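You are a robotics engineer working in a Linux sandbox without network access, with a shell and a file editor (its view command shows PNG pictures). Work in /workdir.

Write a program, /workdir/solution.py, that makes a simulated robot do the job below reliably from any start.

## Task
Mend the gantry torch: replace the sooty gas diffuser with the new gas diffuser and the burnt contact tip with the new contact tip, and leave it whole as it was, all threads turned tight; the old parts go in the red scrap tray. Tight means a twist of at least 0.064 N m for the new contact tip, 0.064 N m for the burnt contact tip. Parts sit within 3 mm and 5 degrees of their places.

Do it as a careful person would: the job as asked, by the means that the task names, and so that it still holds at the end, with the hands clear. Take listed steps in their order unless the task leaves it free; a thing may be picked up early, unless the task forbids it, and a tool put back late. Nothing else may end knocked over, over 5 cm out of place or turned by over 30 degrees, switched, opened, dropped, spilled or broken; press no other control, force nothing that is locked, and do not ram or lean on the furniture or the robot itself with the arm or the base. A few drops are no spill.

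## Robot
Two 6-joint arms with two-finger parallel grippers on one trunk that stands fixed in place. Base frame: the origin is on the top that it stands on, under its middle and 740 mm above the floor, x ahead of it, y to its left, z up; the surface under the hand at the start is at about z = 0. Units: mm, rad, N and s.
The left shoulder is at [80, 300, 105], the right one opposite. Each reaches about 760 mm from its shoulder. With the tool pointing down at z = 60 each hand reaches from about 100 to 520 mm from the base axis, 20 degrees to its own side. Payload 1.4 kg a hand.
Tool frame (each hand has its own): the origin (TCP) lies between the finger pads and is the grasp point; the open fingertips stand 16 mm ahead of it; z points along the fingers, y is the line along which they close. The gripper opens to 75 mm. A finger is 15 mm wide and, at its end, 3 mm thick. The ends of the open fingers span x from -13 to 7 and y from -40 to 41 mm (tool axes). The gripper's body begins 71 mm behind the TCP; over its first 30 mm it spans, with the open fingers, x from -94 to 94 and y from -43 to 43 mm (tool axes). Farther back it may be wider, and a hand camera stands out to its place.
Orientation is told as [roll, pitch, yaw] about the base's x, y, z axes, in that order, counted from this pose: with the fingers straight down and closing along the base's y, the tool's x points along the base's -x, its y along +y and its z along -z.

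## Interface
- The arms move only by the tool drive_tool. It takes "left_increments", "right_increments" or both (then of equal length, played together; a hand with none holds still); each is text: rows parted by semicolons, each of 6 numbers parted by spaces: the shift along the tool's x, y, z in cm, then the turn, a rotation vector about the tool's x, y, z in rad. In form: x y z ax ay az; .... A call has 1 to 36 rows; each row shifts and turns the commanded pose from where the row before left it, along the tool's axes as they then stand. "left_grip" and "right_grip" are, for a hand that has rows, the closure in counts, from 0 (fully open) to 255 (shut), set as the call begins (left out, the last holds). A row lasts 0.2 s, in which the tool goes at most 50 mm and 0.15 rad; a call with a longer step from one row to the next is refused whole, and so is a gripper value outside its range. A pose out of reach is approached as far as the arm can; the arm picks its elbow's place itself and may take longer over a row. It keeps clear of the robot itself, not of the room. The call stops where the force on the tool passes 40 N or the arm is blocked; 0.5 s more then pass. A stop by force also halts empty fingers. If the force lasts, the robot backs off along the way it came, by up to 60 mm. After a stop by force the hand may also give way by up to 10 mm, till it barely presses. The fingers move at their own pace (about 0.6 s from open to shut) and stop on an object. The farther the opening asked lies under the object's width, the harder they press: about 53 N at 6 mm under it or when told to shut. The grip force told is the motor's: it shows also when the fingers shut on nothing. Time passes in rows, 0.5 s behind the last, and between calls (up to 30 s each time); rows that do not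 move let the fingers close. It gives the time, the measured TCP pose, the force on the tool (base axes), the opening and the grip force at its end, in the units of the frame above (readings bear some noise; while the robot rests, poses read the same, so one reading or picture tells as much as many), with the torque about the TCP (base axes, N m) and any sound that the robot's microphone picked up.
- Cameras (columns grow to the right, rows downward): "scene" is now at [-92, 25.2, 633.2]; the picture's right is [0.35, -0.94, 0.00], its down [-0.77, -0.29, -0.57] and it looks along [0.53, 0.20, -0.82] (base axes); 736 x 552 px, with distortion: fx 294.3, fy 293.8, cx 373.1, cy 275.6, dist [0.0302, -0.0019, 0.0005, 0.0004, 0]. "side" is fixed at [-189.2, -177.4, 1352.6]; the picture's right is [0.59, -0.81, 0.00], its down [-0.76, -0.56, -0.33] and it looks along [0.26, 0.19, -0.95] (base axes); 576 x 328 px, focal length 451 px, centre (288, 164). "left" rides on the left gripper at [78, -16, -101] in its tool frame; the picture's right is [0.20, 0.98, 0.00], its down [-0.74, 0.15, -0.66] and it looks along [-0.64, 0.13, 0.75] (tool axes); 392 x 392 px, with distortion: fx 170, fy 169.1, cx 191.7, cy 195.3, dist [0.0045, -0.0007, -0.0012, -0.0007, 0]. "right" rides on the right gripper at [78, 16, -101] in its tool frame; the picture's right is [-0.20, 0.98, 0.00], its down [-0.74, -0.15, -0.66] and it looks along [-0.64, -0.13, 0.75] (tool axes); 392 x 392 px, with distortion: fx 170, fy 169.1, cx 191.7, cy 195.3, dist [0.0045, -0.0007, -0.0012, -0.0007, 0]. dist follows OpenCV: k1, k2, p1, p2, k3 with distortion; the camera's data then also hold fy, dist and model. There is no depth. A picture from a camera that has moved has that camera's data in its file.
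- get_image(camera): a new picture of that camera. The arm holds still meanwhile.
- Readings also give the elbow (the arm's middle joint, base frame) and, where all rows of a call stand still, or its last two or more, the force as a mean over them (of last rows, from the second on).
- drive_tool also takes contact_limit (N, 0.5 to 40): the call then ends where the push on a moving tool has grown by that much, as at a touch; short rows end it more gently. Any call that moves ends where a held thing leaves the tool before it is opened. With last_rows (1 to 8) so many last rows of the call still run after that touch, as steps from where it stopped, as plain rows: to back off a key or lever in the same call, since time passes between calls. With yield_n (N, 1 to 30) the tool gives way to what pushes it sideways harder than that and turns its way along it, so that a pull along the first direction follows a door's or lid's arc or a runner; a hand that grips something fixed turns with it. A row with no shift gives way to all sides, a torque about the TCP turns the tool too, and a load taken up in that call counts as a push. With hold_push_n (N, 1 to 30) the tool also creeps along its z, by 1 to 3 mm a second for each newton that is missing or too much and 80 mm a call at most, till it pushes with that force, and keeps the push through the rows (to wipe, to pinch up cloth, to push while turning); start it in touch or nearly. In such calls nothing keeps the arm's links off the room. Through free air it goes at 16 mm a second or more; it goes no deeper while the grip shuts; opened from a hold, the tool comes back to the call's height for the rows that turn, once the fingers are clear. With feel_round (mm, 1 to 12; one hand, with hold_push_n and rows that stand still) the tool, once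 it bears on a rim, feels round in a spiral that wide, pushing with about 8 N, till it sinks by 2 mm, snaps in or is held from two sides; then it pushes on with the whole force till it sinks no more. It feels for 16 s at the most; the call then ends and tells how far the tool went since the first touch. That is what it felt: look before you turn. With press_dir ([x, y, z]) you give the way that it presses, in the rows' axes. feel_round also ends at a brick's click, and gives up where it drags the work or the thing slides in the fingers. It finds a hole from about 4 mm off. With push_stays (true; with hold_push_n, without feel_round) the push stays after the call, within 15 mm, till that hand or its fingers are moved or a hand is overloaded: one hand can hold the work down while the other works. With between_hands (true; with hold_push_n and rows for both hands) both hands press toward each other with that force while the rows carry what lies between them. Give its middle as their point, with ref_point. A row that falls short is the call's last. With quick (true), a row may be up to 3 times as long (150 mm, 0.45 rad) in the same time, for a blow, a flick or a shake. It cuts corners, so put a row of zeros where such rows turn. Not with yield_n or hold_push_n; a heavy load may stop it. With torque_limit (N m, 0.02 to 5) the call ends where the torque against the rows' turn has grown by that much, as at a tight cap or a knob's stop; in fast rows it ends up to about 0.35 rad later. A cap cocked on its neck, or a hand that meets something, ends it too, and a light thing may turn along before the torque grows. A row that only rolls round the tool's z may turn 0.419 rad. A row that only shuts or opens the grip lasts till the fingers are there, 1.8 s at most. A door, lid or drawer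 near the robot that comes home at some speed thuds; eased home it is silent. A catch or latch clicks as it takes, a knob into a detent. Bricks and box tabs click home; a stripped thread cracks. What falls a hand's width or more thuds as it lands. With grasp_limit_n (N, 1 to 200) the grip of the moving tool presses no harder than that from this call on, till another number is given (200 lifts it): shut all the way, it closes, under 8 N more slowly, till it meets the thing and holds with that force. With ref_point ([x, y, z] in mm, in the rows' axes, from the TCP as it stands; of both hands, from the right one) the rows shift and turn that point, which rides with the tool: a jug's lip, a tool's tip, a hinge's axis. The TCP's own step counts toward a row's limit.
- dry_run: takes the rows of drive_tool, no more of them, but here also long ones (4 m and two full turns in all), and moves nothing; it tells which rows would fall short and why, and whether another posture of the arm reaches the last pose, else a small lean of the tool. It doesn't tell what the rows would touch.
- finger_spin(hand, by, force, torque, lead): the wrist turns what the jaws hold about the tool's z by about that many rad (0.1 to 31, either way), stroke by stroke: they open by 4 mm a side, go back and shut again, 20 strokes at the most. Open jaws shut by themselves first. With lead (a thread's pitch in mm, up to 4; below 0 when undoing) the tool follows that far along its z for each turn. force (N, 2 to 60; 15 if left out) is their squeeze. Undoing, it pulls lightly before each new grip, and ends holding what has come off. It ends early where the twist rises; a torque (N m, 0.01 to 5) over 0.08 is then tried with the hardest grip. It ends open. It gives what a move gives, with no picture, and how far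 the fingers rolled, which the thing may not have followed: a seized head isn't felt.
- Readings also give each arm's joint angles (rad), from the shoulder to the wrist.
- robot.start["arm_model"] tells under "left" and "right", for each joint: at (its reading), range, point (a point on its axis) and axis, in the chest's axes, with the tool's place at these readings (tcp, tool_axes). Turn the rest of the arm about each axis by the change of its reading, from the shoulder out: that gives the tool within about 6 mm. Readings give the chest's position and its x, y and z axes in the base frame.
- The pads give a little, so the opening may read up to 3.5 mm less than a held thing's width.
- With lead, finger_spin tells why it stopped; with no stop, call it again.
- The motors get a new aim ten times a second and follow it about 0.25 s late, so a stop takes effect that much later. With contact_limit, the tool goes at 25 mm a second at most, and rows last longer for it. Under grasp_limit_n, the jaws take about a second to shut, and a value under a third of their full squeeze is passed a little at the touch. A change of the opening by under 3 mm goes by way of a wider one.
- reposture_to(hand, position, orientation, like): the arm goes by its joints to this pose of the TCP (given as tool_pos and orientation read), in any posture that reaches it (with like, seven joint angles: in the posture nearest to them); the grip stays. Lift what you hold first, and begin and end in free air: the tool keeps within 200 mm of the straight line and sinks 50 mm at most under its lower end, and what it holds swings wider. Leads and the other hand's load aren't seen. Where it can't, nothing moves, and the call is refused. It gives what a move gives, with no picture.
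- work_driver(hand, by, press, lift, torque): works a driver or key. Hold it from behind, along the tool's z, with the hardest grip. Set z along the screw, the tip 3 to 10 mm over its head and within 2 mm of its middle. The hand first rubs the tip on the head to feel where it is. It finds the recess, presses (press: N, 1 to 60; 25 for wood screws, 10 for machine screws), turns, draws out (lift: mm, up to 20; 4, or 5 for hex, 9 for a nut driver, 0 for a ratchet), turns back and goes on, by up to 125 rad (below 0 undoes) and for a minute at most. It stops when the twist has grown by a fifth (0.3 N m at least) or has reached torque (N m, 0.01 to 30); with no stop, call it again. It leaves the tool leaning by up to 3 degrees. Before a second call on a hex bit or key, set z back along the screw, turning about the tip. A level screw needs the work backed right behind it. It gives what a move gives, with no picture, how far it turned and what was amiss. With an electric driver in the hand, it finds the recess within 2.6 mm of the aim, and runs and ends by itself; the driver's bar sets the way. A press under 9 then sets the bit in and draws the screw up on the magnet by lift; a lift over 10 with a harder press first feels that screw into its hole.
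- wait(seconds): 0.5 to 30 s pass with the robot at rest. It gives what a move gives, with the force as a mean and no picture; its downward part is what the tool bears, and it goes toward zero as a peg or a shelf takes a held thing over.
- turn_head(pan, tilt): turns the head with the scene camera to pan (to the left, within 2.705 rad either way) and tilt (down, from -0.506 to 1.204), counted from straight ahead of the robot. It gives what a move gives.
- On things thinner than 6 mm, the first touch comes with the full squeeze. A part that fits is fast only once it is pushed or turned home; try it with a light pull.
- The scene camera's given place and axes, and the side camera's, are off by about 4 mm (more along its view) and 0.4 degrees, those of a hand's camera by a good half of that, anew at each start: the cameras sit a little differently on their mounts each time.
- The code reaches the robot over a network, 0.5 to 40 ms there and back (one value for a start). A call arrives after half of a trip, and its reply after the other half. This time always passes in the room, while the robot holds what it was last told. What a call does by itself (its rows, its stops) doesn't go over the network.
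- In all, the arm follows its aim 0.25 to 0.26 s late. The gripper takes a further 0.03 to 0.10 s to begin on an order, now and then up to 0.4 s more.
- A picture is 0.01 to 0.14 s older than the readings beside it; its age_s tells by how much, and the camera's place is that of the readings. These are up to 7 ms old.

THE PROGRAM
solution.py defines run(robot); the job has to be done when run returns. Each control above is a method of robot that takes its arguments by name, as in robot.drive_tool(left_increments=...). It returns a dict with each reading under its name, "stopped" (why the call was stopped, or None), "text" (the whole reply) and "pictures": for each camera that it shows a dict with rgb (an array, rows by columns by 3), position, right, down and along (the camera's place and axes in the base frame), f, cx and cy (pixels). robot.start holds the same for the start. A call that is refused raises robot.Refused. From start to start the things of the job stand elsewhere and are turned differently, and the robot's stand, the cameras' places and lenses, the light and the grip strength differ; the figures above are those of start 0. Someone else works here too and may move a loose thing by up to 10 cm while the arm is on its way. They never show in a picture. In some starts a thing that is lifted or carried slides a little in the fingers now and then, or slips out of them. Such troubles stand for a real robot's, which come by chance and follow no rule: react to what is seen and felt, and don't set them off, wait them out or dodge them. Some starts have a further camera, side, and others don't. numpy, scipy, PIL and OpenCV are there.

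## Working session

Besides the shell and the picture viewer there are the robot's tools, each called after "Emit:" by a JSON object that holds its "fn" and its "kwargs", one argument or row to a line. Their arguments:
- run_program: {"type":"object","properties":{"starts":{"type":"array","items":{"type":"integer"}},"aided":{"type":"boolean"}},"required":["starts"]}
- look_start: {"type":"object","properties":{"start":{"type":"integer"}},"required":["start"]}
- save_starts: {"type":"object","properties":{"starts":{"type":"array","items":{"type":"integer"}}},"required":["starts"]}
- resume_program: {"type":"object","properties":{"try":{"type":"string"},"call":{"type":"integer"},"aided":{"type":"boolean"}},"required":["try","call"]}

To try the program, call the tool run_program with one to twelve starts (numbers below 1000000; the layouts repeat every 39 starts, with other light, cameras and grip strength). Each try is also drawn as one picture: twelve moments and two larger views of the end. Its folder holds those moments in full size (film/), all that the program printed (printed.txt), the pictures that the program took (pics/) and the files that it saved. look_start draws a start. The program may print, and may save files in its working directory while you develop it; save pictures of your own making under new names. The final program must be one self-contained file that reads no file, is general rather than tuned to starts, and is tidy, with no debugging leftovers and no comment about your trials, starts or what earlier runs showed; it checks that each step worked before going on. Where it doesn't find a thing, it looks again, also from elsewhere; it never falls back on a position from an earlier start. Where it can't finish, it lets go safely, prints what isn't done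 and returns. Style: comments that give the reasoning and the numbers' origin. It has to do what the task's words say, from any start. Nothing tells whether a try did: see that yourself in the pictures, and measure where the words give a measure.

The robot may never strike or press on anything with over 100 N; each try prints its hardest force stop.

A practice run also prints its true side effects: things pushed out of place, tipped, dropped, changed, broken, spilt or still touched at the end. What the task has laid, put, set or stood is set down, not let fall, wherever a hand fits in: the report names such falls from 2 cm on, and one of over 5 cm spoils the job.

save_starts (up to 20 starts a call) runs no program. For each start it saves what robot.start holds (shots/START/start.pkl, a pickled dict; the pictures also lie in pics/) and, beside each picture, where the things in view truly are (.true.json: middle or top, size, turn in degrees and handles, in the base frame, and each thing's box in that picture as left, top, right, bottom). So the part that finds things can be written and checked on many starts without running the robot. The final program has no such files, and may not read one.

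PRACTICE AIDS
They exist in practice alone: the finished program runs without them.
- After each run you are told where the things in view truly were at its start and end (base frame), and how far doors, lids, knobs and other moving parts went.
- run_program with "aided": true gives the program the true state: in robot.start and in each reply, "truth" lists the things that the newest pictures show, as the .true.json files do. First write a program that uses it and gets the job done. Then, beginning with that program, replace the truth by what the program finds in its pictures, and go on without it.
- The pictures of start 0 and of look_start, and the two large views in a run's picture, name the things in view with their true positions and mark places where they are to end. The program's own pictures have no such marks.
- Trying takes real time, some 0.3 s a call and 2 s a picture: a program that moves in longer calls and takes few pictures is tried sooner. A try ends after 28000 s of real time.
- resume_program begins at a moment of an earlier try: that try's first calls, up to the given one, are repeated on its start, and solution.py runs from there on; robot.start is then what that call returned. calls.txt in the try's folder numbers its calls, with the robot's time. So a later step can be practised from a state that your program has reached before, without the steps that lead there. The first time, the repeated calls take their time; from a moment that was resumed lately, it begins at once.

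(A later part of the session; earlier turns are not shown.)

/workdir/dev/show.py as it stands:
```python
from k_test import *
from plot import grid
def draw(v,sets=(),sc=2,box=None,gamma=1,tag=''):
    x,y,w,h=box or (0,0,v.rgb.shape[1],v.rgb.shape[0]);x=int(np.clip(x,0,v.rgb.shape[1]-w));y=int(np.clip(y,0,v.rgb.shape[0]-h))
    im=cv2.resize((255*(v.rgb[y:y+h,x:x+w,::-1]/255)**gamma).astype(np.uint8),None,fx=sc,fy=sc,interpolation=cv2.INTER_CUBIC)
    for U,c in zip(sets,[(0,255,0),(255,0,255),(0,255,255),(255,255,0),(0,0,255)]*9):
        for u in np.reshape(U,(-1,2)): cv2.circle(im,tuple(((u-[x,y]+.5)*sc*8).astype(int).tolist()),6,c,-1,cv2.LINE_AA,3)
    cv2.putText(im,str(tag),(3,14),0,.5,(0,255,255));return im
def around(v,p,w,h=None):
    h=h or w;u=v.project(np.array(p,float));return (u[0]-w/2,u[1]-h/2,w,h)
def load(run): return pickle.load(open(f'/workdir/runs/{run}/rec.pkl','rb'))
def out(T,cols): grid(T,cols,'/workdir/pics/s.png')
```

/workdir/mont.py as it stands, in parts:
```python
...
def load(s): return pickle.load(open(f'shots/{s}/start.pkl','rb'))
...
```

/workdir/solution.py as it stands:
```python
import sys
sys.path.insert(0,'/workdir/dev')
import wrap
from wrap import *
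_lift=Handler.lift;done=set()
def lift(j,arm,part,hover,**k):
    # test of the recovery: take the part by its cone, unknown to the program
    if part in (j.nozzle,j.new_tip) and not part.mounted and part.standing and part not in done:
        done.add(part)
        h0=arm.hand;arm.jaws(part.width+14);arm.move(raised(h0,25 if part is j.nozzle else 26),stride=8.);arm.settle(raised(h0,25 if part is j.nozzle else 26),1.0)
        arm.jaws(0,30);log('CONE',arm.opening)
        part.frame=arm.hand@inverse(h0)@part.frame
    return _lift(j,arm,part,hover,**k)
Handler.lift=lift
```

```bash
cd /workdir; cp dev/solution_v6.py solution.py; cd runs; awk '/fit_tip/{f=1} f' 079_start858/log.txt | grep -v swing_back | cut -c1-230 | head -150
```

```text
 242  504 fit_tip ========
 245  511 sees scrap tray [ -7.1 301.9  16. ] up fit0.99 err [2.9 1.9 0. ]
 245  511 sees tip rack [  30.9 -220.6    8. ] up fit0.94 err False
 245  511 sees new contact tip [  29.2 -100.4   22.5] up fit0.87 err [-0.8 -0.4 -0.5]
 245  511 sees nozzle [-127.6  -60.    38. ] up fit1.03 err [-0.6  0.   0. ]
 245  511 sees burnt contact tip NO (true [ -5. 332.  27.])
 245  511 sees sooty gas diffuser [ -6.  272.5  14. ] lying130 fit0.72 err [ 1.  -0.5  0. ]
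 245  511 survey #29
 248  520 approach new contact tip cost9 op29 arc0 r [  26.6 -106.1  103.7] h44 l0.28 o29.2
 249  520 sight_torch #30 True r [  25.9 -106.3  104. ] h44 l0.28 o29.2 sd0.3
 249  520 sees new contact tip [ 31.  -99.8  22.5] up fit1.01 err [ 1.   0.2 -0.5]
 251  522 sight_torch #31 True r [  30.  -102.1   68.7] h44 l0.28 o29.2 sd0.2
 251  522 sees new contact tip [ 31.  -99.8  22.5] up fit0.99 err [ 1.   0.2 -0.5]
 256  532 shut_on r [  28.9 -102.4   26.8] h44 l0.28 o11.8 F[1.1 1.2 0.3]
 260  539 CONE 7.8
 261  541 lift r [  29.7 -103.5  100.9] h44 l0.28 o7.8
 264  545 sight_torch #32 True r [ -3.2  -3.4 170.2] h60 l0.28 o7.8 sd0.2 load err [ 0.5  0.4 25.8]
 264  545 measure_load [ -0.3   0.1 -16.    0.    0.    0. ] 24 -> err [0.3 0.2 9.9]
 264  545 bring r [ -3.2  -3.4 170.2] h60 l0.28 o7.8 goal [ 0.  0. 94.]
 266  547 sight_torch #33 True r [ -1.8  -4.1 153.2] h59 l0.27 o7.8 sd0.2 load err [0.6 0.4 8.9]
 281  570 settle [-0.4 -0.9 -2.7] [ 0.2 -1.3 -2.6] [ 0.2 -1.2 -2.5] [ 0.  -1.1 -3. ] [-0.6 -0.7 -2.5] [-0.9 -0.8 -2.9] [-0.3 -0.8 -2.4] [-0.3 -0.8 -2.8] [-0.6 -0.6 -2.8]
 282  572 foot_height [  0.9   1.2 107.8] F[-0.9 -0.9  5.6]
 285  578 holds_fast True rose 0.4 r [ -2.4  -0.1 150.7] h15 l0.29 o7.6
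 285  578 let_go r [ -2.4  -0.1 150.7] h15 l0.29 o7.6 foot [  1.    0.9 108. ] F[ 0.2 -0.3 -2.6]
 288  583    oor: rm can: row 5 (row 5: joint 4 at its end (1 is at the shoulder); short by 8.0 mm and 0.0 rad) right joints allow a turn about the 
 288  583 TROUBLE the right arm would meet the robot
 288  583 recover ========
 292  592 fit_tip ========
 293  592 sees scrap tray [ -7.1 301.8  16. ] up fit0.99 err [2.9 1.8 0. ]
 293  592 sees tip rack [  31.  -220.8    8. ] up fit0.95 err False
 293  592 sees nozzle [-127.8  -59.9   38. ] up fit1.03 err [-0.8  0.1  0. ]
 293  592 sees burnt contact tip NO (true [ -5. 332.  27.])
 293  592 sees sooty gas diffuser [ -6.  272.5  14. ] lying130 fit0.72 err [ 1.  -0.5  0. ]
 293  592 survey #34
 296  602 approach new contact tip cost1 op28 arc9 l [ -4.8   5.7 171.6] h14 l0.28 o27.7
 297  602 sight_torch #35 True l [ -5.    5.5 171.6] h14 l0.28 o27.7 sd0.2
 311  630 shut_on l [ -3.7  -0.7 125.7] h14 l0.28 o12.0 F[ 0.9 -0.6  0.6]
 318  648 shut_on l [ -3.8  -0.3 125.8] h14 l0.28 o11.8 F[-0.2  0.6  0.8]
 325  666 shut_on l [ -3.4  -0.6 124.2] h15 l0.28 o11.9 F[1.  0.2 0.6]
 329  676 sight_torch #36 True l [ -2.7  -0.5 124.7] h15 l0.29 o27.6 sd0.2
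 331  680 shut_on l [ -2.9  -0.8 124.5] h14 l0.28 o11.5 F[ 1.1 -1.9  2. ]
 336  695 shut_on l [ -2.9  -0.2 124.6] h14 l0.28 o11.7 F[ 1.2 -2.5  1.1]
 343  713 shut_on l [ -3.5  -0.8 124.1] h15 l0.28 o10.9 F[ 1.5 -0.8  0.9]
 349  730 shut_on l [ -2.3  -0.1 123.1] h16 l0.28 o10.6 F[ 1.3 -1.3  2.4]
 353  740 sight_torch #37 True l [ -4.6  -0.4 122.6] h14 l0.28 o28.1 sd0.2
 357  748 shut_on l [ -3.1  -0.8 122.8] h16 l0.28 o10.7 F[ 1.7 -1.2  0.5]
 364  766 shut_on l [ -3.    0.1 122.4] h16 l0.28 o10.6 F[-0.1 -2.3  1. ]
 371  784 shut_on l [ -3.3  -0.6 122.5] h15 l0.28 o10.6 F[ 0.2  0.3 -0.3]
 384  809 shut_on l [ -3.   -0.3 121.9] h14 l0.28 o10.9 F[ 1.7 -2.6  1.6]
 395  829 sight_torch #38 True l [ -3.9  -2.1 122.4] h14 l0.28 o27.8 sd0.2
 400  838 shut_on l [ -3.8  -0.4 121.9] h16 l0.28 o10.7 F[ 1.2 -1.6  0.1]
 416  869 shut_on l [ -3.6  -0.2 121.8] h13 l0.27 o11.1 F[-1.  -1.2  0. ]
 429  896 shut_on l [ -3.5  -1.  122.3] h15 l0.28 o11.0 F[ 0.5 -1.1  0.5]
 440  917 shut_on l [ -3.3  -0.2 122.4] h15 l0.28 o10.8 F[ 0.1 -1.6  0.5]
 443  922 tighten [0.21] friction 0.03
 444  922 sight_torch #39 True l [ -3.7   1.3 169.1] h0 l0.29 o27.7 sd0.2
 444  922 check_on_torch 0.93
 444  922 fit_nozzle ========
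 447  929 sees scrap tray [ -7.1 301.8  16. ] up fit1.00 err [2.9 1.8 0. ]
 447  929 sees tip rack [  31.  -220.6    8. ] up fit0.95 err False
 447  929 sees nozzle [-127.7  -60.    38. ] up fit1.03 err [-0.7  0.   0. ]
 447  929 sees burnt contact tip NO (true [ -5. 332.  27.])
 447  929 sees sooty gas diffuser [ -6.1 272.3  14. ] lying130 fit0.72 err [ 0.9 -0.7  0. ]
 447  929 survey #40
 451  940 approach nozzle cost3 op45 arc0 l [-134.9  -54.4  130.5] h-59 l0.27 o45.7
 452  940 sight_torch #41 True l [-134.7  -54.1  130.5] h-59 l0.27 o45.7 sd0.3
 452  940 sees nozzle [-127.4  -60.3   38. ] up fit1.00 err [-0.4 -0.3  0. ]
 454  942 sight_torch #42 True l [-133.6  -55.5   95.6] h-60 l0.26 o45.7 sd0.4
 454  942 sees nozzle [-127.3  -59.9   38. ] up fit1.00 err [-0.3  0.1  0. ]
 461  954 shut_on l [-129.8  -57.2   59. ] h-60 l0.28 o27.4 F[ 0.  -0.3 -0.2]
 466  964 CONE 24.1
 467  966 lift l [-130.   -55.3  132.6] h-60 l0.28 o24.1
 470  971 sight_torch #43 True l [ -4.9  -5.6 221.4] h-59 l0.31 o24.2 sd0.3 load err [ 2.5  1.5 24.5]
 470  971 measure_load [  9.5  -1.9 -14.5  -0.9 -10.4   0. ] 64 -> err [ 2.3 -2.1  9.5]
 470  971 bring l [ -4.9  -5.6 221.4] h-59 l0.31 o24.2 goal [ 0.  0. 65.]
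 472  974 sight_torch #44 True l [ -5.9  -5.1 220.3] h-59 l0.22 o24.1 sd0.3 load err [1.6 1.3 9.9]
 480  988 TROUBLE the left hand does not get to its place
 480  988 settle [ 5.9 14.4 -2.2] [ 8.2 13.3  5.7] [ 8.2 14.   8.9] [ 8.5 13.7  8.7] [ 8.7 13.2  8.8] [ 9.9 12.1  8.4] [ 9.8 12.1  8.8] [ 9.6 12.1  8.8] [ 9.7 12.1  8.8]
 480  988 recover ========
 488 1011 sight_torch #45 True l [ -50.3 -114.7  148.5] h-59 l0.18 o24.1 sd0.4 load err [-0.7  1.6  9.9]
 488 1011 measure_load [  0.9  -2.  -10.2  -1.4  -0.4   0. ] 74 -> err [-0.9 -0.2 -0.1]
 488 1011 bring l [ -50.3 -114.7  148.5] h-59 l0.18 o24.1 goal [ -52.  -112.2    0. ]
 490 1016 let_go l [ -51.8 -125.    84.5] h-60 l0.18 o24.1 foot [ -49.8 -131.4   -0.1] F[ 1.5 -1.9  2.8]
 495 1029 fit_nozzle ========
 498 1031 sees scrap tray [ -5.1 298.5  16. ] up fit0.89 err [ 4.9 -1.5  0. ]
 498 1031 sees tip rack [  31.1 -220.9    8. ] up fit0.95 err False
 498 1031 sees nozzle [ -52. -129.   38.] up fit0.98 err [-0.  0.  0.]
 498 1031 sees burnt contact tip NO (true [ -5. 332.  27.])
 498 1031 sees sooty gas diffuser [ -6.2 272.3  14. ] lying130 fit0.72 err [ 0.8 -0.7  0. ]
 498 1031 survey #46
 503 1043 approach nozzle cost3 op45 arc0 l [ -58.8 -141.1  143.5] h-44 l0.38 o45.5
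 504 1043 sight_torch #47 True l [ -58.5 -140.   142.9] h-44 l0.37 o45.5 sd0.3
 504 1043 sees nozzle [ -52.3 -129.3   38. ] up fit1.00 err [-0.3 -0.3  0. ]
 506 1045 sight_torch #48 True l [ -56.1 -140.6  102.1] h-44 l0.35 o45.5 sd0.3
 506 1045 sees nozzle [ -52.4 -129.4   38. ] up fit1.02 err [-0.4 -0.4  0. ]
 515 1060 TROUBLE the left hand does not get to its place
 515 1060 settle [-0.6 17.3 -1.8] [-0.9 16.1 -1.7] [-1.3 15.4 -1.6] [-1.6 14.  -1.5] [-2.4 11.4 -1.2] [-2.6 11.7 -1.3] [-3.2 11.4 -1.3] [-2.7 10.2 -1.1] [-2.8  8.2 -0.9]
 515 1060 recover ========
 522 1073 fit_nozzle ========
 525 1075 sees scrap tray [ -5.  298.4  16. ] up fit0.89 err [ 5.  -1.6  0. ]
 525 1075 sees tip rack [  31.3 -221.     8. ] up fit0.95 err False
 525 1075 sees nozzle [ -51.9 -129.    38. ] up fit0.97 err [ 0.1 -0.   0. ]
 525 1075 sees burnt contact tip NO (true [ -5. 332.  27.])
 525 1075 sees sooty gas diffuser [ -6.1 272.5  14. ] lying130 fit0.72 err [ 0.9 -0.5  0. ]
 525 1075 survey #49
 529 1086 approach nozzle cost3 op45 arc0 l [ -61.2 -143.4  144.8] h-30 l0.37 o45.5
 530 1086 sight_torch #50 True l [ -60.9 -142.5  144.4] h-30 l0.37 o45.5 sd0.4
 530 1086 sees nozzle [ -52.6 -129.4   38. ] up fit1.00 err [-0.6 -0.4  0. ]
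 532 1088 sight_torch #51 True l [ -57.8 -141.9  104.2] h-29 l0.34 o45.5 sd0.3
 532 1088 sees nozzle [ -53.  -129.4   38. ] up fit1.01 err [-1.  -0.4  0. ]
 541 1103 settle [-8.3 21.  -7.7] [-3.5 13.2 -4.4] [ 0.4  9.9 -0.9] [ 1.   8.7 -0.7] [ 1.7  7.5 -0.9] [ 2.4  5.3 -0.7] [ 2.4  5.4 -0.7] [ 2.   2.9 -0.6] [ 2.   2.9 -0.7]
 546 1112 shut_on l [ -55.9 -128.9   59.7] h-29 l0.28 o27.5 F[-0.3  2.7  0.2]
 547 1115 lift l [ -57.5 -124.8  128.7] h-29 l0.27 o27.5
 550 1120 sight_torch #52 True l [ -7.8  16.9 212.2] h-28 l0.27 o27.5 sd0.2 load err [-0.8  1.1  0.5]
 550 1120 measure_load [ 0.4 -0.5  0.8 -0.5 -0.1 -0. ] 80 -> err [-0.5  0.9  1.3]
 550 1120 bring l [ -7.8  16.9 212.2] h-28 l0.27 o27.5 goal [ 0.  0. 65.]
 552 1122 sight_torch #53 True l [-13.9  13.4 203.2] h-29 l0.26 o27.5 sd0.2 load err [-0.6  0.8  1.3]
 560 1134 TROUBLE the left hand does not get to its place
 560 1134 settle [ 12.4 -11.6  -0.3] [ 10.6 -10.5   3.7] [10.1 -9.9  3.3] [10.1 -9.9  3.7] [ 9.7 -9.6  3.5] [ 9.3 -9.8  3.2] [ 9.3 -9.6  3.3] [ 9.1 -9.3  3.4] [ 6.7 -7.8  3.3]
 560 1134 recover ========
 569 1154 sight_torch #54 True l [-105.5  -82.5  131.7] h-74 l0.28 o27.4 sd0.3 load err [-0.   0.6  0.8]
 569 1154 measure_load [ 0.4 -0.1  0.5 -0.1 -0.1 -0. ] 91 -> err [0.  0.3 1.3]
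 569 1154 bring l [-105.5  -82.5  131.7] h-74 l0.28 o27.4 goal [-102.   -87.2    0. ]
 571 1159 let_go l [-102.4  -89.3   60.1] h-75 l0.28 o27.4 foot [-100.5  -93.     1.7] F[-0.3  1.5  1.8]
 577 1175 fit_nozzle ========
 580 1177 sees scrap tray [ -5.2 298.8  16. ] up fit0.90 err [ 4.8 -1.2  0. ]
 580 1177 sees tip rack [  31.3 -220.9    8. ] up fit0.94 err False
 580 1177 sees nozzle [-100.5  -93.5   38. ] up fit1.03 err [-0.5 -0.5  0. ]
 580 1177 sees burnt contact tip NO (true [ -5. 332.  27.])
 580 1177 sees sooty gas diffuser [ -6.1 272.4  14. ] lying130 fit0.72 err [ 0.9 -0.6  0. ]
 580 1177 survey #55
 586 1191 approach nozzle cost3 op45 arc0 l [-114.3  -83.9  139.5] h-44 l0.32 o45.4
 587 1191 sight_torch #56 True l [-114.3  -83.5  139.2] h-44 l0.32 o45.4 sd0.3
 587 1191 sees nozzle [-100.4  -93.4   38. ] up fit1.01 err [-0.4 -0.4  0. ]
 589 1193 sight_torch #57 True l [-105.9  -91.4  101. ] h-45 l0.30 o45.4 sd0.3
 589 1193 sees nozzle [-100.7  -93.2   38. ] up fit1.01 err [-0.7 -0.2  0. ]
 602 1214 settle [ 0.1  4.1 -0.1] [ 1.8 -1.7 -0.2] [ 0.2  0.9 -2.2] [0.4 1.5 0.7] [ 1.2  1.2 -0.1] [ 0.5  0.9 -0.5] [-0.1  0.5 -0.5] [ 1.9  0.5 -0.7] [-3.4 -1.2 -1.5]
 603 1217 shut_on l [-100.4  -91.4   61.1] h-43 l0.27 o27.4 F[0.7 1.5 0.4]
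 604 1220 lift l [-110.   -78.2  136.7] h-44 l0.29 o27.4
 607 1224 sight_torch #58 True l [ -6.9  18.6 211.2] h-44 l0.25 o27.4 sd0.2 load err [-0.8  0.8  0.1]
 607 1224 measure_load [ 0.2 -0.3  1.2 -0.3 -0.1  0. ] 85 -> err [-0.8  0.6  1.3]
 607 1224 bring l [ -6.9  18.6 211.2] h-44 l0.25 o27.4 goal [ 0.  0. 65.]
 609 1226 sight_torch #59 True l [ -9.7  12.8 205.5] h-44 l0.26 o27.4 sd0.2 load err [-0.4  0.6  0.7]
 617 1238 TROUBLE the left hand does not get to its place
 617 1238 settle [ 10.5 -11.1  -1.7] [ 14.9 -14.7   4.8] [ 13.9 -10.3   3.7] [ 13.9 -10.7   6.5] [ 13.5 -10.9   6.7] [ 13.6 -11.2   7.6] [ 13.4 -11.4   8.2] [ 13.2 -11.6   8.6] [ 13.1 -11.9   8.5]
 617 1238 recover ========
 626 1259 sight_torch #60 True l [-158.3  -79.3  128.1] h-75 l0.26 o27.4 sd0.3 load err [-0.3  1.   1.2]
 626 1259 measure_load [-0.1  0.1 -0.2  0.   0.  -0. ] 97 -> err [-0.2  1.1  1. ]
 626 1259 bring l [-158.3  -79.3  128.1] h-75 l0.26 o27.4 goal [-152.   -87.3    0. ]
 628 1264 let_go l [-153.9  -88.    61. ] h-75 l0.27 o27.4 foot [-152.5  -88.7    1. ] F[-0.3  0.6  0.8]
```

```bash
cd /workdir/runs; for s in 886 824 803 846 880; do echo == $s; grep -A14 CONE 079_start$s/log.txt | grep -E "CONE|TROUBLE|load|let_go|sees (nozzle|new contact)" | cut -c1-200; done
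```

```text
== 886
 245  526 CONE 7.5
 246  528 TROUBLE the new contact tip is not in the fingers
 252  540 sight_torch #32 True r [  74.6 -105.   136.3] h0 l0.30 o7.5 sd0.4 load err [ 0.9  0.2 -2.4]
 252  540 measure_load [-0.5 -1.3  2.7 -0.3  0.   0. ] 48 -> err [ 0.3 -1.   0.3]
 254  546 let_go r [  71. -107.   53.] h0 l0.28 o7.5 foot [  74.  -107.8    0.4] F[-2.1 -0.7  1.9]
 260  555 sees new contact tip [  74.3 -108.4   22.5] up fit0.99 err [ 0.3 -0.4 -0.5]
 260  555 sees nozzle [-126.1  135.9   38. ] up fit1.02 err [-0.1 -0.1  0. ]
 442  938 CONE 23.4
 443  940 TROUBLE the nozzle is not in the fingers
 451  956 sight_torch #46 True r [  79.9 -111.8  160.7] h44 l0.43 o23.4 sd0.2 load err [-0.3 -0.3 -1.2]
 451  956 measure_load [-0.1 -0.5  1.6 -0.4  0.1  0. ] 114 -> err [-0.2 -0.5  0.4]
 453  961 let_go r [  73.3 -109.4   84.8] h44 l0.44 o23.4 foot [  76.6 -106.     1.5] F[0.5 0.1 3.2]
 459  970 sees nozzle [  72.1 -108.7   38. ] up fit1.00 err [-0.9  0.3  0. ]
== 824
 249  538 CONE 7.0
 250  540 TROUBLE the new contact tip is not in the fingers
 256  554 sight_torch #31 True r [ 92.6 -20.3 131.9] h59 l0.15 o7.0 sd0.2 load err [ 0.3  0.1 -2.6]
 256  554 measure_load [ 0.2 -0.2  2.7 -0.  -0.  -0. ] 49 -> err [0.7 0.2 0. ]
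 258  559 let_go r [ 93.5 -17.5  54.7] h60 l0.15 o7.0 foot [ 94.5 -16.1   0.3] F[0.4 1.  3.6]
 264  571 sees new contact tip [ 95.4 -17.6  22.5] up fit1.00 err [ 1.4 -0.6 -0.5]
 264  571 sees nozzle [167.  284.5  38. ] up fit0.98 err [-0.  -0.5  0. ]
 545 1120 CONE 22.3
 546 1123 TROUBLE the nozzle is not in the fingers
 554 1148 sight_torch #49 True r [-108.8   25.2  158.9] h46 l0.40 o22.0 sd0.2 load err [ 2.7  0.5 -1.4]
 554 1148 measure_load [-0.2  0.4  0.   0.6 -0.1 -0. ] 113 -> err [ 2.6  0.3 -1.3]
 556 1152 let_go r [-104.3   23.2   87.2] h44 l0.42 o22.0 foot [-100.6   24.6   -1. ] F[-1.  -2.9  1.5]
 563 1167 sees nozzle [-104.2   22.1   38. ] up fit0.99 err [0.8 0.1 0. ]
== 803
 257  548 CONE 6.1
 258  551 TROUBLE the new contact tip is not in the fingers
 265  567 sight_torch #32 True r [-112.5  -96.7  135.5] h74 l0.42 o6.2 sd0.7 load err [-0.5 -4.7 -5.6]
 265  567 measure_load [ 0.8  1.1  9.4  0.2 -0.1 -0. ] 53 -> err [-1.2 -3.6  3.7]
 267  572 let_go r [-111.7  -94.4   54.9] h74 l0.43 o6.2 foot [-111.3  -88.4    3.7] F[ 0.8 -0.1  3.9]
 274  587 sees new contact tip [-90.7 -70.3   5.5] lying70 fit0.93 err [ 2.3  1.7 -0.5]
 274  587 sees nozzle [ 36.8 -87.6  38. ] up fit1.01 err [0.8 1.4 0. ]
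 460 1012 CONE 23.5
 461 1015 TROUBLE the nozzle is not in the fingers
 467 1031 sight_torch #49 True l [ -39.9 -113.4  157. ] h-30 l0.40 o23.5 sd0.3 load err [-1.   1.3 -1.8]
 467 1031 measure_load [ 0.9 -0.5  2.3 -0.3 -0.1  0. ] 109 -> err [-0.4  0.7  0.5]
 469 1036 let_go l [ -38.4 -114.6   83.7] h-29 l0.42 o23.4 foot [ -33.7 -116.1    1.3] F[ 0.6 -2.   4.2]
 475 1049 sees nozzle [ -35.5 -114.9   38. ] up fit1.03 err [0.5 1.1 0. ]
== 846
 250  531 CONE 7.9
 254  537 sight_torch #32 True r [ -1.2  -3.  170.3] h59 l0.28 o7.8 sd0.2 load err [ 1.2  1.4 25.5]
 254  537 measure_load [ -0.2   0.2 -15.5   0.    0.    0. ] 20 -> err [ 0.8  1.4 10. ]
 256  539 sight_torch #33 True r [ -1.   -2.4 154.4] h59 l0.28 o7.8 sd0.2 load err [ 1.   0.9 10.1]
 277  574 let_go r [ -0.8  -0.7 151.2] h15 l0.28 o7.7 foot [  1.5  -0.3 108.4] F[1.2 1.3 2.9]
 422  898 CONE 24.1
 425  905 TROUBLE the nozzle is not in the fingers
 430  915 sees nozzle [-124.1   41.4   13.8] lying160 fit0.91 err [ 0.9  0.4 -0.2]
 430  915 TROUBLE no hand gets at the nozzle
== 880
 258  541 CONE 8.1
 259  544 TROUBLE the right arm stopped: stopped in row 9 (right hand): the held thing left the tool; the commanded pose is now the measured one
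 264  554 sees new contact tip [-161.5 -154.8   22.5] up fit0.81 err [ 1.5  0.2 -0.5]
 264  554 sees nozzle [ 96.9 118.5  38. ] up fit0.99 err [-2.1 -0.5  0. ]
 514 1079 CONE 24.9
 518 1086 sight_torch #47 True l [ -8.5   0.1 218.5] h-29 l0.42 o24.9 sd0.2 load err [ 0.1 -0.9 22.2]
 518 1086 measure_load [ -1.3   0.3 -21.1   0.1   0.1  -0. ] 103 -> err [-1.   0.1  1.1]
 520 1088 sight_torch #48 True l [ -4.9  -0.1 227.3] h-29 l0.41 o24.9 sd0.2 load err [-0.6 -0.1  1.9]
 530 1106 let_go l [ -4.7   1.1 157. ] h-30 l0.44 o24.9 foot [-1.3 -1.1 77.7] F[-0.3  0.7  0.1]
 546 1141 let_go l [ -3.    1.8 125.5] h-45 l0.31 o26.9 foot  F[-0.1 -0.8  9.9]
```

```bash
cd /workdir/runs; python3 - <<'E'
import pickle,numpy as np
np.set_printoptions(precision=1,suppress=True,linewidth=220)
M=pickle.load(open('079_start858/miss.pkl','rb'))
for m in M:
    if 465<=m['n']<=520:
        print(m['n'],m['site'][-40:],'miss',m['miss'],'short',m['short']*1e3,'rest',m['rest']*1e3,'lead',m['lead']*1e3,'q4',round(m['link'][3],2),round(m['command'][3],2))
for m in M:
    if m['n'] in (471,473): print(m['n'],m['text'][-500:])
E
awk '/fit_nozzle/{f=1} f' 079_start846/log.txt | cut -c1-200 | grep -v "sees \(scrap\|tip rack\|burnt\|sooty\)" | head -90
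```

```text
465 fit_nozzle>fetch>pick_up>settle miss [ 0.  -0.   0.6] short [-0.1 -1.9 -0.4  0.6  0.6  0.6] rest [ -4.6  16.7 -27.5   9.6   3.4   9.3] lead [11.4 24.3 23.5 20.4 17.3 18.8] q4 0.85 0.86
467 fit_nozzle>fetch>pick_up>lift>move miss [ 0.2 -1.9  1.5] short [-0.7  0.9 -6.1 -1.9 -1.1 -3.1] rest [ -4.6  16.7 -27.5   9.6   3.4   9.3] lead [11.4 24.3 23.5 20.4 17.3 18.8] q4 1.05 1.06
469 fit_nozzle>slide_on>tries>bring>travel miss [ 2.8  8.2 -0.5] short [  1.5  -1.4   1.3  17.6  34.5 -31.6] rest [ -4.1  16.3 -27.1  11.4   5.2   7.5] lead [11.6 24.1 23.3 19.  18.8 17.4] q4 1.39 1.42
471 fit_nozzle>slide_on>tries>move miss [6.7 6.  4.6] short [ -10.4  128.2 -190.6  169.1   73.5   -6.1] rest [ -7.3  19.9 -30.7  15.    8.8   5.7] lead [12.8 25.6 24.8 20.4 20.2 18.1] q4 1.5 1.68
473 fit_nozzle>slide_on>tries>settle miss [8.5 4.7 6.7] short [  -7.4  122.3 -188.9  158.9   71.5   -3.1] rest [ -8.4  23.5 -34.3  18.6  12.4   5.2] lead [13.7 27.  26.2 21.8 21.6 18.5] q4 1.47 1.64
474 fit_nozzle>slide_on>tries>settle miss [8.1 6.9 8.9] short [   0.7  107.2 -178.3  154.1   61.6   -8.1] rest [ -8.4  27.1 -37.9  22.2  16.    4. ] lead [13.7 28.4 26.6 23.3 23.1 19.4] q4 1.47 1.64
475 fit_nozzle>slide_on>tries>settle miss [8.3 6.5 8.7] short [  -0.2  109.9 -181.1  155.4   63.6   -5.2] rest [ -8.4  30.7 -41.5  25.8  19.6   3.2] lead [13.7 29.4 26.6 24.7 24.5 20.1] q4 1.47 1.64
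476 fit_nozzle>slide_on>tries>settle miss [7.9 6.8 8.7] short [  -0.5   93.8 -160.3  137.3   63.6   -3.9] rest [ -8.4  34.3 -45.1  29.4  23.2   2.7] lead [13.7 29.4 26.6 26.2 26.  20.5] q4 1.48 1.65
477 fit_nozzle>slide_on>tries>settle miss [9.3 5.4 8.5] short [   0.7  106.6 -175.8  144.2   63.3   -1.3] rest [ -8.4  37.9 -48.7  33.   26.8   2.7] lead [13.7 29.4 26.6 27.3 27.4 20.5] q4 1.48 1.65
478 fit_nozzle>slide_on>tries>settle miss [8.9 5.8 8.6] short [  -0.2   97.6 -164.5  135.6   64.6    0.1] rest [ -8.4  41.5 -52.3  36.6  30.4   2.7] lead [13.7 29.4 26.6 27.3 28.  20.5] q4 1.48 1.65
479 fit_nozzle>slide_on>tries>settle miss [8.8 5.8 8.6] short [   0.1   97.1 -164.2  135.5   63.3   -1.1] rest [ -8.4  45.1 -55.9  40.2  34.    2.7] lead [13.7 29.4 26.6 27.3 28.  20.5] q4 1.49 1.66
480 fit_nozzle>slide_on>tries>settle miss [8.8 5.8 8.6] short [   0.1   97.4 -164.6  135.8   63.    -3.7] rest [ -8.4  48.7 -59.5  43.8  37.6   2.1] lead [13.7 29.4 26.6 27.3 28.  21. ] q4 1.49 1.66
484 recover>park miss [ 8.  -5.1 41.8] short [-125.5   27.5 -193.7  117.2   99.    63. ] rest [-10.9  23.5 -34.3  18.6  12.4   9.3] lead [11.4 24.1 23.3 21.8 21.6 19.5] q4 1.33 1.46
487 recover>put_aside>bring>travel miss [ 0.3  3.9 -0.2] short [   7.    90.9 -137.   134.2   -6.9   -6.4] rest [-10.9  27.1 -37.9  22.2  10.3   9.3] lead [11.4 25.6 24.8 23.3 20.8 19.5] q4 1.32 1.47
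489 recover>put_aside>set_down>move miss [ 0.3 12.1  3.4] short [ 13.4  32.  -58.7 100.7  -7.1 -21.5] rest [ -9.1  30.7 -41.5  25.8   8.2   7.5] lead [ 9.9 27.  23.3 21.8 20.  18.1] q4 1.13 1.25
490 recover>put_aside>set_down>move miss [ 0.4 13.  -2.5] short [ 13.7  31.1 -33.7  79.9  -3.1 -13.4] rest [ -9.1  30.7 -41.5  25.8   8.2   7.5] lead [ 9.9 27.  23.3 21.8 20.  18.1] q4 1.09 1.2
491 recover>put_aside>set_down>let_go miss [-2.4  6.9 -0.7] short [  2.1  16.5 -23.   52.1  -2.8  -1.9] rest [ -9.1  30.7 -41.5  25.8   8.2   7.5] lead [ 9.9 27.  23.3 21.8 20.  18.1] q4 1.04 1.12
493 recover>put_aside>set_down>let_go>move miss [-1.5  4.8 -4.4] short [   1.3   83.4 -119.1  126.6   -1.2   -2.1] rest [ -8.9  34.3 -45.1  29.4   8.2   7.2] lead [10.1 28.4 24.8 23.3 20.  18.3] q4 1.21 1.36
495 recover>park miss [ 5.7 -0.7 38.1] short [-120.4   21.6 -176.6   98.1  124.1   69.9] rest [-12.5  37.9 -48.7  33.   11.8  10.8] lead [ 8.7 27.  23.3 24.7 18.5 16.9] q4 1.35 1.48
497 fit_nozzle>locate>survey>park miss [ 1.2 -4.6 39.4] short [-119.6  -15.4 -158.1   98.1  121.2   61.2] rest [-16.1  34.3 -52.3  36.6  15.4  14.4] lead [10.1 25.6 24.8 26.2 20.  18.3] q4 1.35 1.48
500 fit_nozzle>fetch>park miss [ 5.2 -3.6 33.3] short [-130.6   22.2 -157.6   93.9  122.3   63.1] rest [-19.7  37.9 -55.9  40.2  19.   18. ] lead [11.5 24.1 26.2 27.3 21.4 19.8] q4 1.35 1.49
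503 fit_nozzle>fetch>pick_up>approach>travel miss [ 4.5 14.4 -9.1] short [ 27.8  52.2 -50.9  98.  -17.5 -28.5] rest [-16.1  41.5 -59.5  43.8  15.4  14.4] lead [10.1 25.6 26.6 25.9 20.  18.3] q4 1.05 1.19
505 fit_nozzle>fetch>pick_up>move miss [ 1.4 13.3 -2.6] short [ 18.5  26.6 -36.6  84.5 -12.6 -22.5] rest [-12.5  45.1 -63.1  47.4  11.8  10.8] lead [11.5 27.  25.2 24.4 21.4 19.8] q4 0.92 1.05
507 fit_nozzle>fetch>pick_up>move miss [-0.4 16.6 -1.4] short [ 14.    2.   -4.7  69.1  -1.7 -11.7] rest [ -8.9  45.7 -64.5  51.   11.3   7.3] lead [13.  27.2 24.6 23.  21.6 21.2] q4 0.82 0.94
508 fit_nozzle>fetch>pick_up>settle miss [-0.9 15.5 -1.8] short [ 11.6  -0.2   0.8  59.5  -0.7 -10. ] rest [ -5.4  45.7 -64.5  54.6  11.3   5.8] lead [14.4 27.2 24.6 24.4 21.6 22.4] q4 0.83 0.94
509 fit_nozzle>fetch>pick_up>settle miss [-1.3 14.9 -1.5] short [10.  -0.3  0.1 58.5 -0.5 -9.5] rest [ -3.9  45.7 -64.5  58.2  11.3   4.4] lead [15.6 27.2 24.6 25.9 21.6 23.5] q4 0.83 0.94
510 fit_nozzle>fetch>pick_up>settle miss [-1.6 13.5 -1.6] short [ 7.9  1.1 -1.3 55.   0.6 -8.7] rest [ -2.7  45.7 -64.5  61.8  11.3   3.1] lead [16.5 27.2 24.6 27.3 21.6 23.8] q4 0.83 0.95
511 fit_nozzle>fetch>pick_up>settle miss [-2.4 11.  -1.2] short [ 3.5 -0.4  0.6 44.8  0.9 -8.9] rest [ -2.2  45.7 -64.5  65.4  11.3   1.7] lead [16.8 27.2 24.6 27.3 21.6 23.8] q4 0.84 0.95
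512 fit_nozzle>fetch>pick_up>settle miss [-2.5 11.3 -1.3] short [ 4.7 -0.1  0.5 46.5 -0.9 -4.9] rest [ -1.5  45.7 -64.5  69.   11.3   1. ] lead [16.8 27.2 24.6 27.3 21.6 23.8] q4 0.84 0.95
513 fit_nozzle>fetch>pick_up>settle miss [-3.1 11.  -1.3] short [ 2.8  0.5 -0.6 47.5  0.3 -4. ] rest [ -1.1  45.7 -64.5  72.6  11.3   0.4] lead [16.8 27.2 24.6 27.3 21.6 23.8] q4 0.84 0.96
514 fit_nozzle>fetch>pick_up>settle miss [-2.6  9.9 -1.1] short [ 2.9 -0.2  0.1 41.5 -0.4 -4.7] rest [ -0.6  45.7 -64.5  76.2  11.3  -0.3] lead [16.8 27.2 24.6 27.3 21.6 23.8] q4 0.85 0.96
515 fit_nozzle>fetch>pick_up>settle miss [-2.7  7.9 -0.9] short [ 0.9 -0.1  0.  34.7  1.1  1.6] rest [ -0.5  45.7 -64.5  79.8  11.3  -0.1] lead [16.8 27.2 24.6 27.3 21.6 23.6] q4 0.85 0.96
518 recover>rise miss [-4.3 10.  -4.1] short [ -0.5  24.3 -28.9  75.1  -0.6  -2.6] rest [ -8.9  45.7 -64.5  51.   11.3   7.3] lead [13.  27.2 24.6 23.  21.6 21.2] q4 0.87 1.0
520 recover>park miss [ 7.6 -2.3 33.9] short [-134.1    7.4 -149.8   71.7  126.4   80.8] rest [-12.5  47.9 -68.1  54.6  14.9  10.9] lead [11.5 26.3 23.2 24.4 20.2 19.7] q4 1.38 1.5
471 236.3, 363.7]
right_tool_pos: [223.4, -410.8, 213.4]
right_orientation: [0.0, -0.3, -0.595]
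right_ft_force: [-0.4, -0.8, -0.3]
right_ft_torque: [0.0, -0.01, 0.0]
right_grip_width: 23.7
right_grip_force: 0.0
right_joint angles: [-0.595, -0.321, 0.0, 1.723, 1.44, 1.571, 0.0]
right_elbow: [7.8, -264.5, 356.3]
left joints allow a turn about the tool's z of: [1.92, -2.269]
chest position: [-0.0, -0.2, 104.9]
chest axes: [[1.0, 0.0, 0.0], [0.0, 1.0, 0.0], [0.0, 0.0, 1.0]]
head pan, tilt: [-0.002, 1.0]
473 235.6, 361.8]
right_tool_pos: [223.4, -410.8, 213.4]
right_orientation: [0.0, -0.3, -0.595]
right_ft_force: [0.8, -0.6, -0.4]
right_ft_torque: [-0.01, 0.0, 0.02]
right_grip_width: 23.7
right_grip_force: 0.1
right_joint angles: [-0.595, -0.321, 0.0, 1.723, 1.44, 1.571, 0.0]
right_elbow: [7.8, -264.5, 356.3]
left joints allow a turn about the tool's z of: [1.92, -2.269]
chest position: [-0.0, -0.2, 104.9]
chest axes: [[1.0, 0.0, 0.0], [0.0, 1.0, 0.0], [0.0, 0.0, 1.0]]
head pan, tilt: [-0.002, 1.0]
 404  861 fit_nozzle ========
 407  867 sees nozzle [-130.6   69.5   38. ] up fit0.99 err [ 0.4 -0.5  0. ]
 407  867 survey #39
 411  880 approach nozzle cost2 op45 arc0 r [-130.2   68.5  133.9] h60 l0.28 o45.5
 412  880 sight_torch #40 True r [-130.5   68.5  134.1] h60 l0.28 o45.5 sd0.2
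 412  880 sees nozzle [-131.    69.3   38. ] up fit1.01 err [ 0.  -0.7  0. ]
 414  882 sight_torch #41 True r [-131.3   67.2  100.3] h60 l0.28 o45.5 sd0.2
 414  882 sees nozzle [-131.3   69.6   38. ] up fit1.00 err [-0.3 -0.4  0. ]
 419  892 shut_on r [-132.6   66.8   59. ] h60 l0.28 o27.6 F[ 0.  -1.   0.8]
 422  898 CONE 24.1
 423  900 lift r [-128.7   64.3  128.4] h60 l0.26 o24.1
 425  905 TROUBLE the nozzle is not in the fingers
 425  905 recover ========
 429  915    !! drive_tool ['heard: thud'] None
 429  915 fit_nozzle ========
 429  915 search nozzle
 430  915 sees nozzle [-124.1   41.4   13.8] lying160 fit0.91 err [ 0.9  0.4 -0.2]
 430  915 survey #42
 430  915 TROUBLE no hand gets at the nozzle
 434  930 approach nozzle cost27 op45 arc0 r [-127.7   44.    94.6] h159 l0.27 o45.7
 435  930 sight_torch #43 True r [-127.5   44.1   94.7] h159 l0.27 o45.7 sd0.4
 435  930 sees nozzle [-125.3   42.2   13.8] lying160 fit0.99 err [-0.3  1.2 -0.2]
 437  933 sight_torch #44 False r [-133.6   46.9   53. ] h159 l0.28 o45.7 sd0.7
 437  933 sees nozzle [-121.1   40.6   13.8] lying-19 fit0.85 err [ 3.9 -0.4 -0.2]
 437  933 TROUBLE the nozzle lies otherwise than it seemed
 442  945 TROUBLE no hand gets at the nozzle
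 445  959 approach nozzle cost10 op45 arc0 r [-106.9   37.6   96.9] h-19 l0.27 o45.7
 446  959 sight_torch #45 True r [-106.5   37.5   97.2] h-19 l0.27 o45.7 sd0.2
 446  959 sees nozzle [-125.5   41.1   13.8] lying160 fit0.97 err [-0.5  0.1 -0.2]
 446  959 TROUBLE the nozzle lies otherwise than it seemed
 449  969 TROUBLE no hand gets at the nozzle
 452  982 approach nozzle cost24 op45 arc0 r [-127.1   46.3   96.9] h159 l0.28 o45.7
 453  982 sight_torch #46 True r [-126.9   46.5   97.2] h159 l0.28 o45.7 sd0.4
 453  982 sees nozzle [-125.1   42.1   13.8] lying160 fit1.00 err [-0.1  1.1 -0.2]
 455  984 sight_torch #47 False r [-129.9   46.5   53.7] h159 l0.28 o45.7 sd0.7
 455  984 sees nozzle [-121.2   41.1   13.7] lying-19 fit0.84 err [ 3.8  0.1 -0.3]
 455  984 TROUBLE the nozzle lies otherwise than it seemed
 460  997 TROUBLE no hand gets at the nozzle
 463 1010 approach nozzle cost10 op45 arc0 r [-104.    36.2   96.7] h-19 l0.27 o45.7
 464 1010 sight_torch #48 True r [-104.2   36.3   97. ] h-19 l0.27 o45.7 sd0.2
 464 1010 sees nozzle [-125.3   41.2   13.8] lying160 fit0.97 err [-0.3  0.2 -0.2]
 464 1010 TROUBLE the nozzle lies otherwise than it seemed
 467 1020 TROUBLE no hand gets at the nozzle
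 470 1033 approach nozzle cost24 op45 arc0 r [-126.3   45.1   97.2] h159 l0.28 o45.7
 471 1033 sight_torch #49 True r [-126.7   45.    97. ] h159 l0.28 o45.7 sd0.4
 471 1033 sees nozzle [-125.3   42.1   13.8] lying160 fit0.99 err [-0.3  1.1 -0.2]
 473 1035 sight_torch #50 False r [-129.5   46.8   52.1] h159 l0.28 o45.7 sd0.7
 473 1035 sees nozzle [-121.2   40.1   13.8] lying-19 fit0.85 err [ 3.8 -0.9 -0.2]
 473 1035 TROUBLE the nozzle lies otherwise than it seemed
 475 1038 TROUBLE no good grip on the nozzle is found
 475 1038 recover ========
 479 1050 fit_nozzle ========
 480 1050 sees nozzle [-124.3   41.3   13.8] lying160 fit0.98 err [ 0.7  0.3 -0.2]
 480 1050 survey #51
 480 1050 TROUBLE no hand gets at the nozzle
 483 1064 approach nozzle cost32 op45 arc0 r [-126.4   46.1   96.5] h159 l0.28 o45.7
 484 1064 sight_torch #52 True r [-126.6   46.2   96.6] h159 l0.28 o45.7 sd0.4
 484 1064 sees nozzle [-125.3   42.3   13.8] lying160 fit0.99 err [-0.3  1.3 -0.2]
 486 1067 sight_torch #53 False r [-132.6   45.2   52.3] h159 l0.28 o45.7 sd0.7
 486 1067 sees nozzle [-120.8   40.4   13.8] lying-19 fit0.85 err [ 4.2 -0.6 -0.2]
 486 1067 TROUBLE the nozzle lies otherwise than it seemed
 491 1079 TROUBLE no hand gets at the nozzle
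 494 1093 approach nozzle cost10 op45 arc0 r [-105.1   36.2   97.8] h-19 l0.27 o45.7
 495 1093 sight_torch #54 True r [-105.1   36.5   97.8] h-19 l0.27 o45.7 sd0.2
 495 1093 sees nozzle [-125.5   41.2   13.8] lying160 fit0.97 err [-0.5  0.2 -0.2]
 495 1093 TROUBLE the nozzle lies otherwise than it seemed
 498 1102 TROUBLE no hand gets at the nozzle
 501 1116 approach nozzle cost30 op45 arc0 r [-126.8   45.5   97.7] h159 l0.28 o45.7
 502 1116 sight_torch #55 True r [-126.9   45.4   97.6] h159 l0.28 o45.7 sd0.4
 502 1116 sees nozzle [-125.5   42.1   13.8] lying160 fit0.99 err [-0.5  1.1 -0.2]
 504 1118 sight_torch #56 False r [-131.8   45.8   53.5] h159 l0.28 o45.7 sd0.7
 504 1118 sees nozzle [-121.    40.9   13.8] lying-19 fit0.83 err [ 4.  -0.1 -0.2]
 504 1118 TROUBLE the nozzle lies otherwise than it seemed
 509 1130 TROUBLE no hand gets at the nozzle
 512 1144 approach nozzle cost10 op45 arc0 r [-104.3   35.7   98.5] h-19 l0.27 o45.7
 513 1144 sight_torch #57 True r [-104.5   35.7   98.4] h-19 l0.27 o45.7 sd0.2
 513 1144 sees nozzle [-125.3   41.1   13.8] lying160 fit0.96 err [-0.3  0.1 -0.2]
 513 1144 TROUBLE the nozzle lies otherwise than it seemed
 516 1154 TROUBLE no hand gets at the nozzle
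 519 1168 approach nozzle cost30 op45 arc0 r [-124.7   44.3   97.8] h158 l0.27 o45.7
 520 1168 sight_torch #58 True r [-125.5   44.5   97.9] h159 l0.28 o45.7 sd0.4
 520 1168 sees nozzle [-125.4   42.    13.8] lying160 fit0.99 err [-0.4  1.  -0.2]
 522 1170 sight_torch #59 False r [-129.7   44.8   54. ] h159 l0.28 o45.7 sd0.7
 522 1170 sees nozzle [-120.9   40.3   13.8] lying-19 fit0.85 err [ 4.1 -0.7 -0.2]
 522 1170 TROUBLE the nozzle lies otherwise than it seemed
 524 1172 TROUBLE no good grip on the nozzle is found
 524 1172 recover ========
 528 1184 fit_nozzle ========
 529 1184 sees nozzle [-124.2   41.2   13.8] lying160 fit0.98 err [ 0.8  0.2 -0.2]
 529 1184 survey #60
```

```bash
cd /workdir/runs; python3 - <<'E'
import pickle,numpy as np
M=pickle.load(open('079_start858/miss.pkl','rb'))
for m in M:
    if m['n'] in (469,471,473,480,484): print(m['n'],'\n'.join(l for l in m['text'].split('\n') if not l.startswith(('right','chest','head'))),'\ncmd',m['command'].round(3),'\n')
E
sed -n 466,486p 079_start858/calls.txt | tr '\n' ';'; cd ../dev; cat v.py | head -30; python3 v.py r79_846 43 44 45 47
```

```text
469 time: 970.8
left_tool_pos: [274.7, 46.8, 224.2]
left_orientation: [-0.018, -0.351, -1.007]
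left_ft_force: [-0.1, -2.5, 0.2]
left_ft_torque: [-0.12, 0.04, 0.08]
left_grip_width: 24.2
left_grip_force: 31.4
left_joint angles: [0.852, 0.152, 0.0, 1.255, 1.391, 1.501, -0.147]
left_elbow: [102.1, 257.4, 367.2]
left joints allow a turn about the tool's z of: [1.92, -2.269] 
cmd [-0.854  0.166  1.23   1.417 -0.037 -0.168] 

471 time: 973.5
left_tool_pos: [273.7, 46.1, 221.4]
left_orientation: [-0.01, -0.253, -1.03]
left_ft_force: [0.5, -2.7, 2.0]
left_ft_torque: [-0.06, 0.05, 0.04]
left_grip_width: 24.1
left_grip_force: 29.9
left_joint angles: [0.867, 0.25, 0.0, 1.136, 1.508, 1.52, -0.157]
left_elbow: [114.3, 236.3, 363.7]
left joints allow a turn about the tool's z of: [1.92, -2.269] 
cmd [-0.878  0.384  0.924  1.682  0.02  -0.156] 

473 time: 975.3
left_tool_pos: [271.6, 46.9, 213.1]
left_orientation: [-0.011, -0.248, -1.037]
left_ft_force: [-1.9, 0.5, -2.8]
left_ft_torque: [-0.02, 0.05, -0.05]
left_grip_width: 24.1
left_grip_force: 30.6
left_joint angles: [0.871, 0.232, 0.0, 1.192, 1.475, 1.52, -0.162]
left_elbow: [111.6, 235.6, 361.8]
left joints allow a turn about the tool's z of: [1.92, -2.269] 
cmd [-0.881  0.363  0.98   1.642  0.02  -0.16 ] 

480 time: 988.2
left_tool_pos: [271.5, 47.3, 209.8]
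left_orientation: [-0.014, -0.222, -1.039]
left_ft_force: [-1.8, -0.5, -2.0]
left_ft_torque: [-0.1, 0.09, -0.01]
left_grip_width: 24.1
left_grip_force: 30.6
left_joint angles: [0.869, 0.253, 0.0, 1.18, 1.492, 1.52, -0.166]
left_elbow: [116.5, 235.4, 360.7]
left joints allow a turn about the tool's z of: [1.92, -2.269] 
cmd [-0.876  0.385  0.966  1.662  0.036 -0.166] 

484 time: 999.1
left_tool_pos: [214.1, 412.2, 173.6]
left_orientation: [-0.073, -0.255, 0.632]
left_ft_force: [-1.8, -1.9, -4.6]
left_ft_torque: [0.03, 0.08, -0.04]
left_grip_width: 24.1
left_grip_force: 29.9
left_joint angles: [-0.691, -0.349, 0.0, 1.906, 1.337, 1.484, -0.058]
left_elbow: [6.5, 253.9, 349.9]
left joints allow a turn about the tool's z of: [2.094, -2.269] 
cmd [ 0.593 -0.306  1.688  1.464  0.009  0.006] 

466 963.6 s drive_tool;467 966.0 s drive_tool;468 966.0 s dry_run;469 970.8 s drive_tool;470 970.8 s get_image;471 973.5 s drive_tool;472 973.5 s get_image;473 975.3 s drive_tool;474 977.2 s drive_tool;475 979.2 s drive_tool;476 981.1 s drive_tool;477 982.8 s drive_tool;478 984.7 s drive_tool;479 986.4 s drive_tool;480 988.2 s drive_tool;481 990.2 s wait;482 990.3 s dry_run;483 998.0 s drive_tool;484 999.1 s drive_tool;485 999.4 s dry_run;486 1007.1 s drive_tool;# v.py run idx[:box] ...   draws recorded views with the believed things
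from k_steps import *
from show import draw,load,out,unrec,around
import sys,glob
def runs(n):
    n,s=n.split('_');return f'{int(n):03d}_start{s}'
PROF={'nozzle':NOZZLE,'burnt contact tip':TIP,'new contact tip':TIP,'sooty gas diffuser':DIFFUSER,'new gas diffuser':DIFFUSER}
if __name__=='__main__':
  T=[]
  for a in sys.argv[1:]:
    if a[0]=='r':L=load(runs(a[1:]));continue
    i,*z=a.split(':');l=L[int(i)];v=unrec(l);S=[]
    F=dict(l['things'])
    if l['load']:F[l['load']]=l['hand']@l['held']
    for n,f in F.items():
        if f is not None and n in PROF:
            try:S.append(v.project(silhouette(PROF[n],carry(inverse(f),v.eye),5)[0],f))
            except Exception:pass
    if z:
        q=z[0].split(',');w=int(q[-1]);p=np.array(q[:3],float) if len(q)>1 else carry(l['hand'],(0,0,10))
        T.append(cv2.resize(draw(v,S,max(1,480//w),around(v,p,w),.8,a),(480,480)))
    else:T.append(cv2.resize(draw(v,S,2,None,.8,a),(480,480)))
  out(T,min(len(T),3))
```

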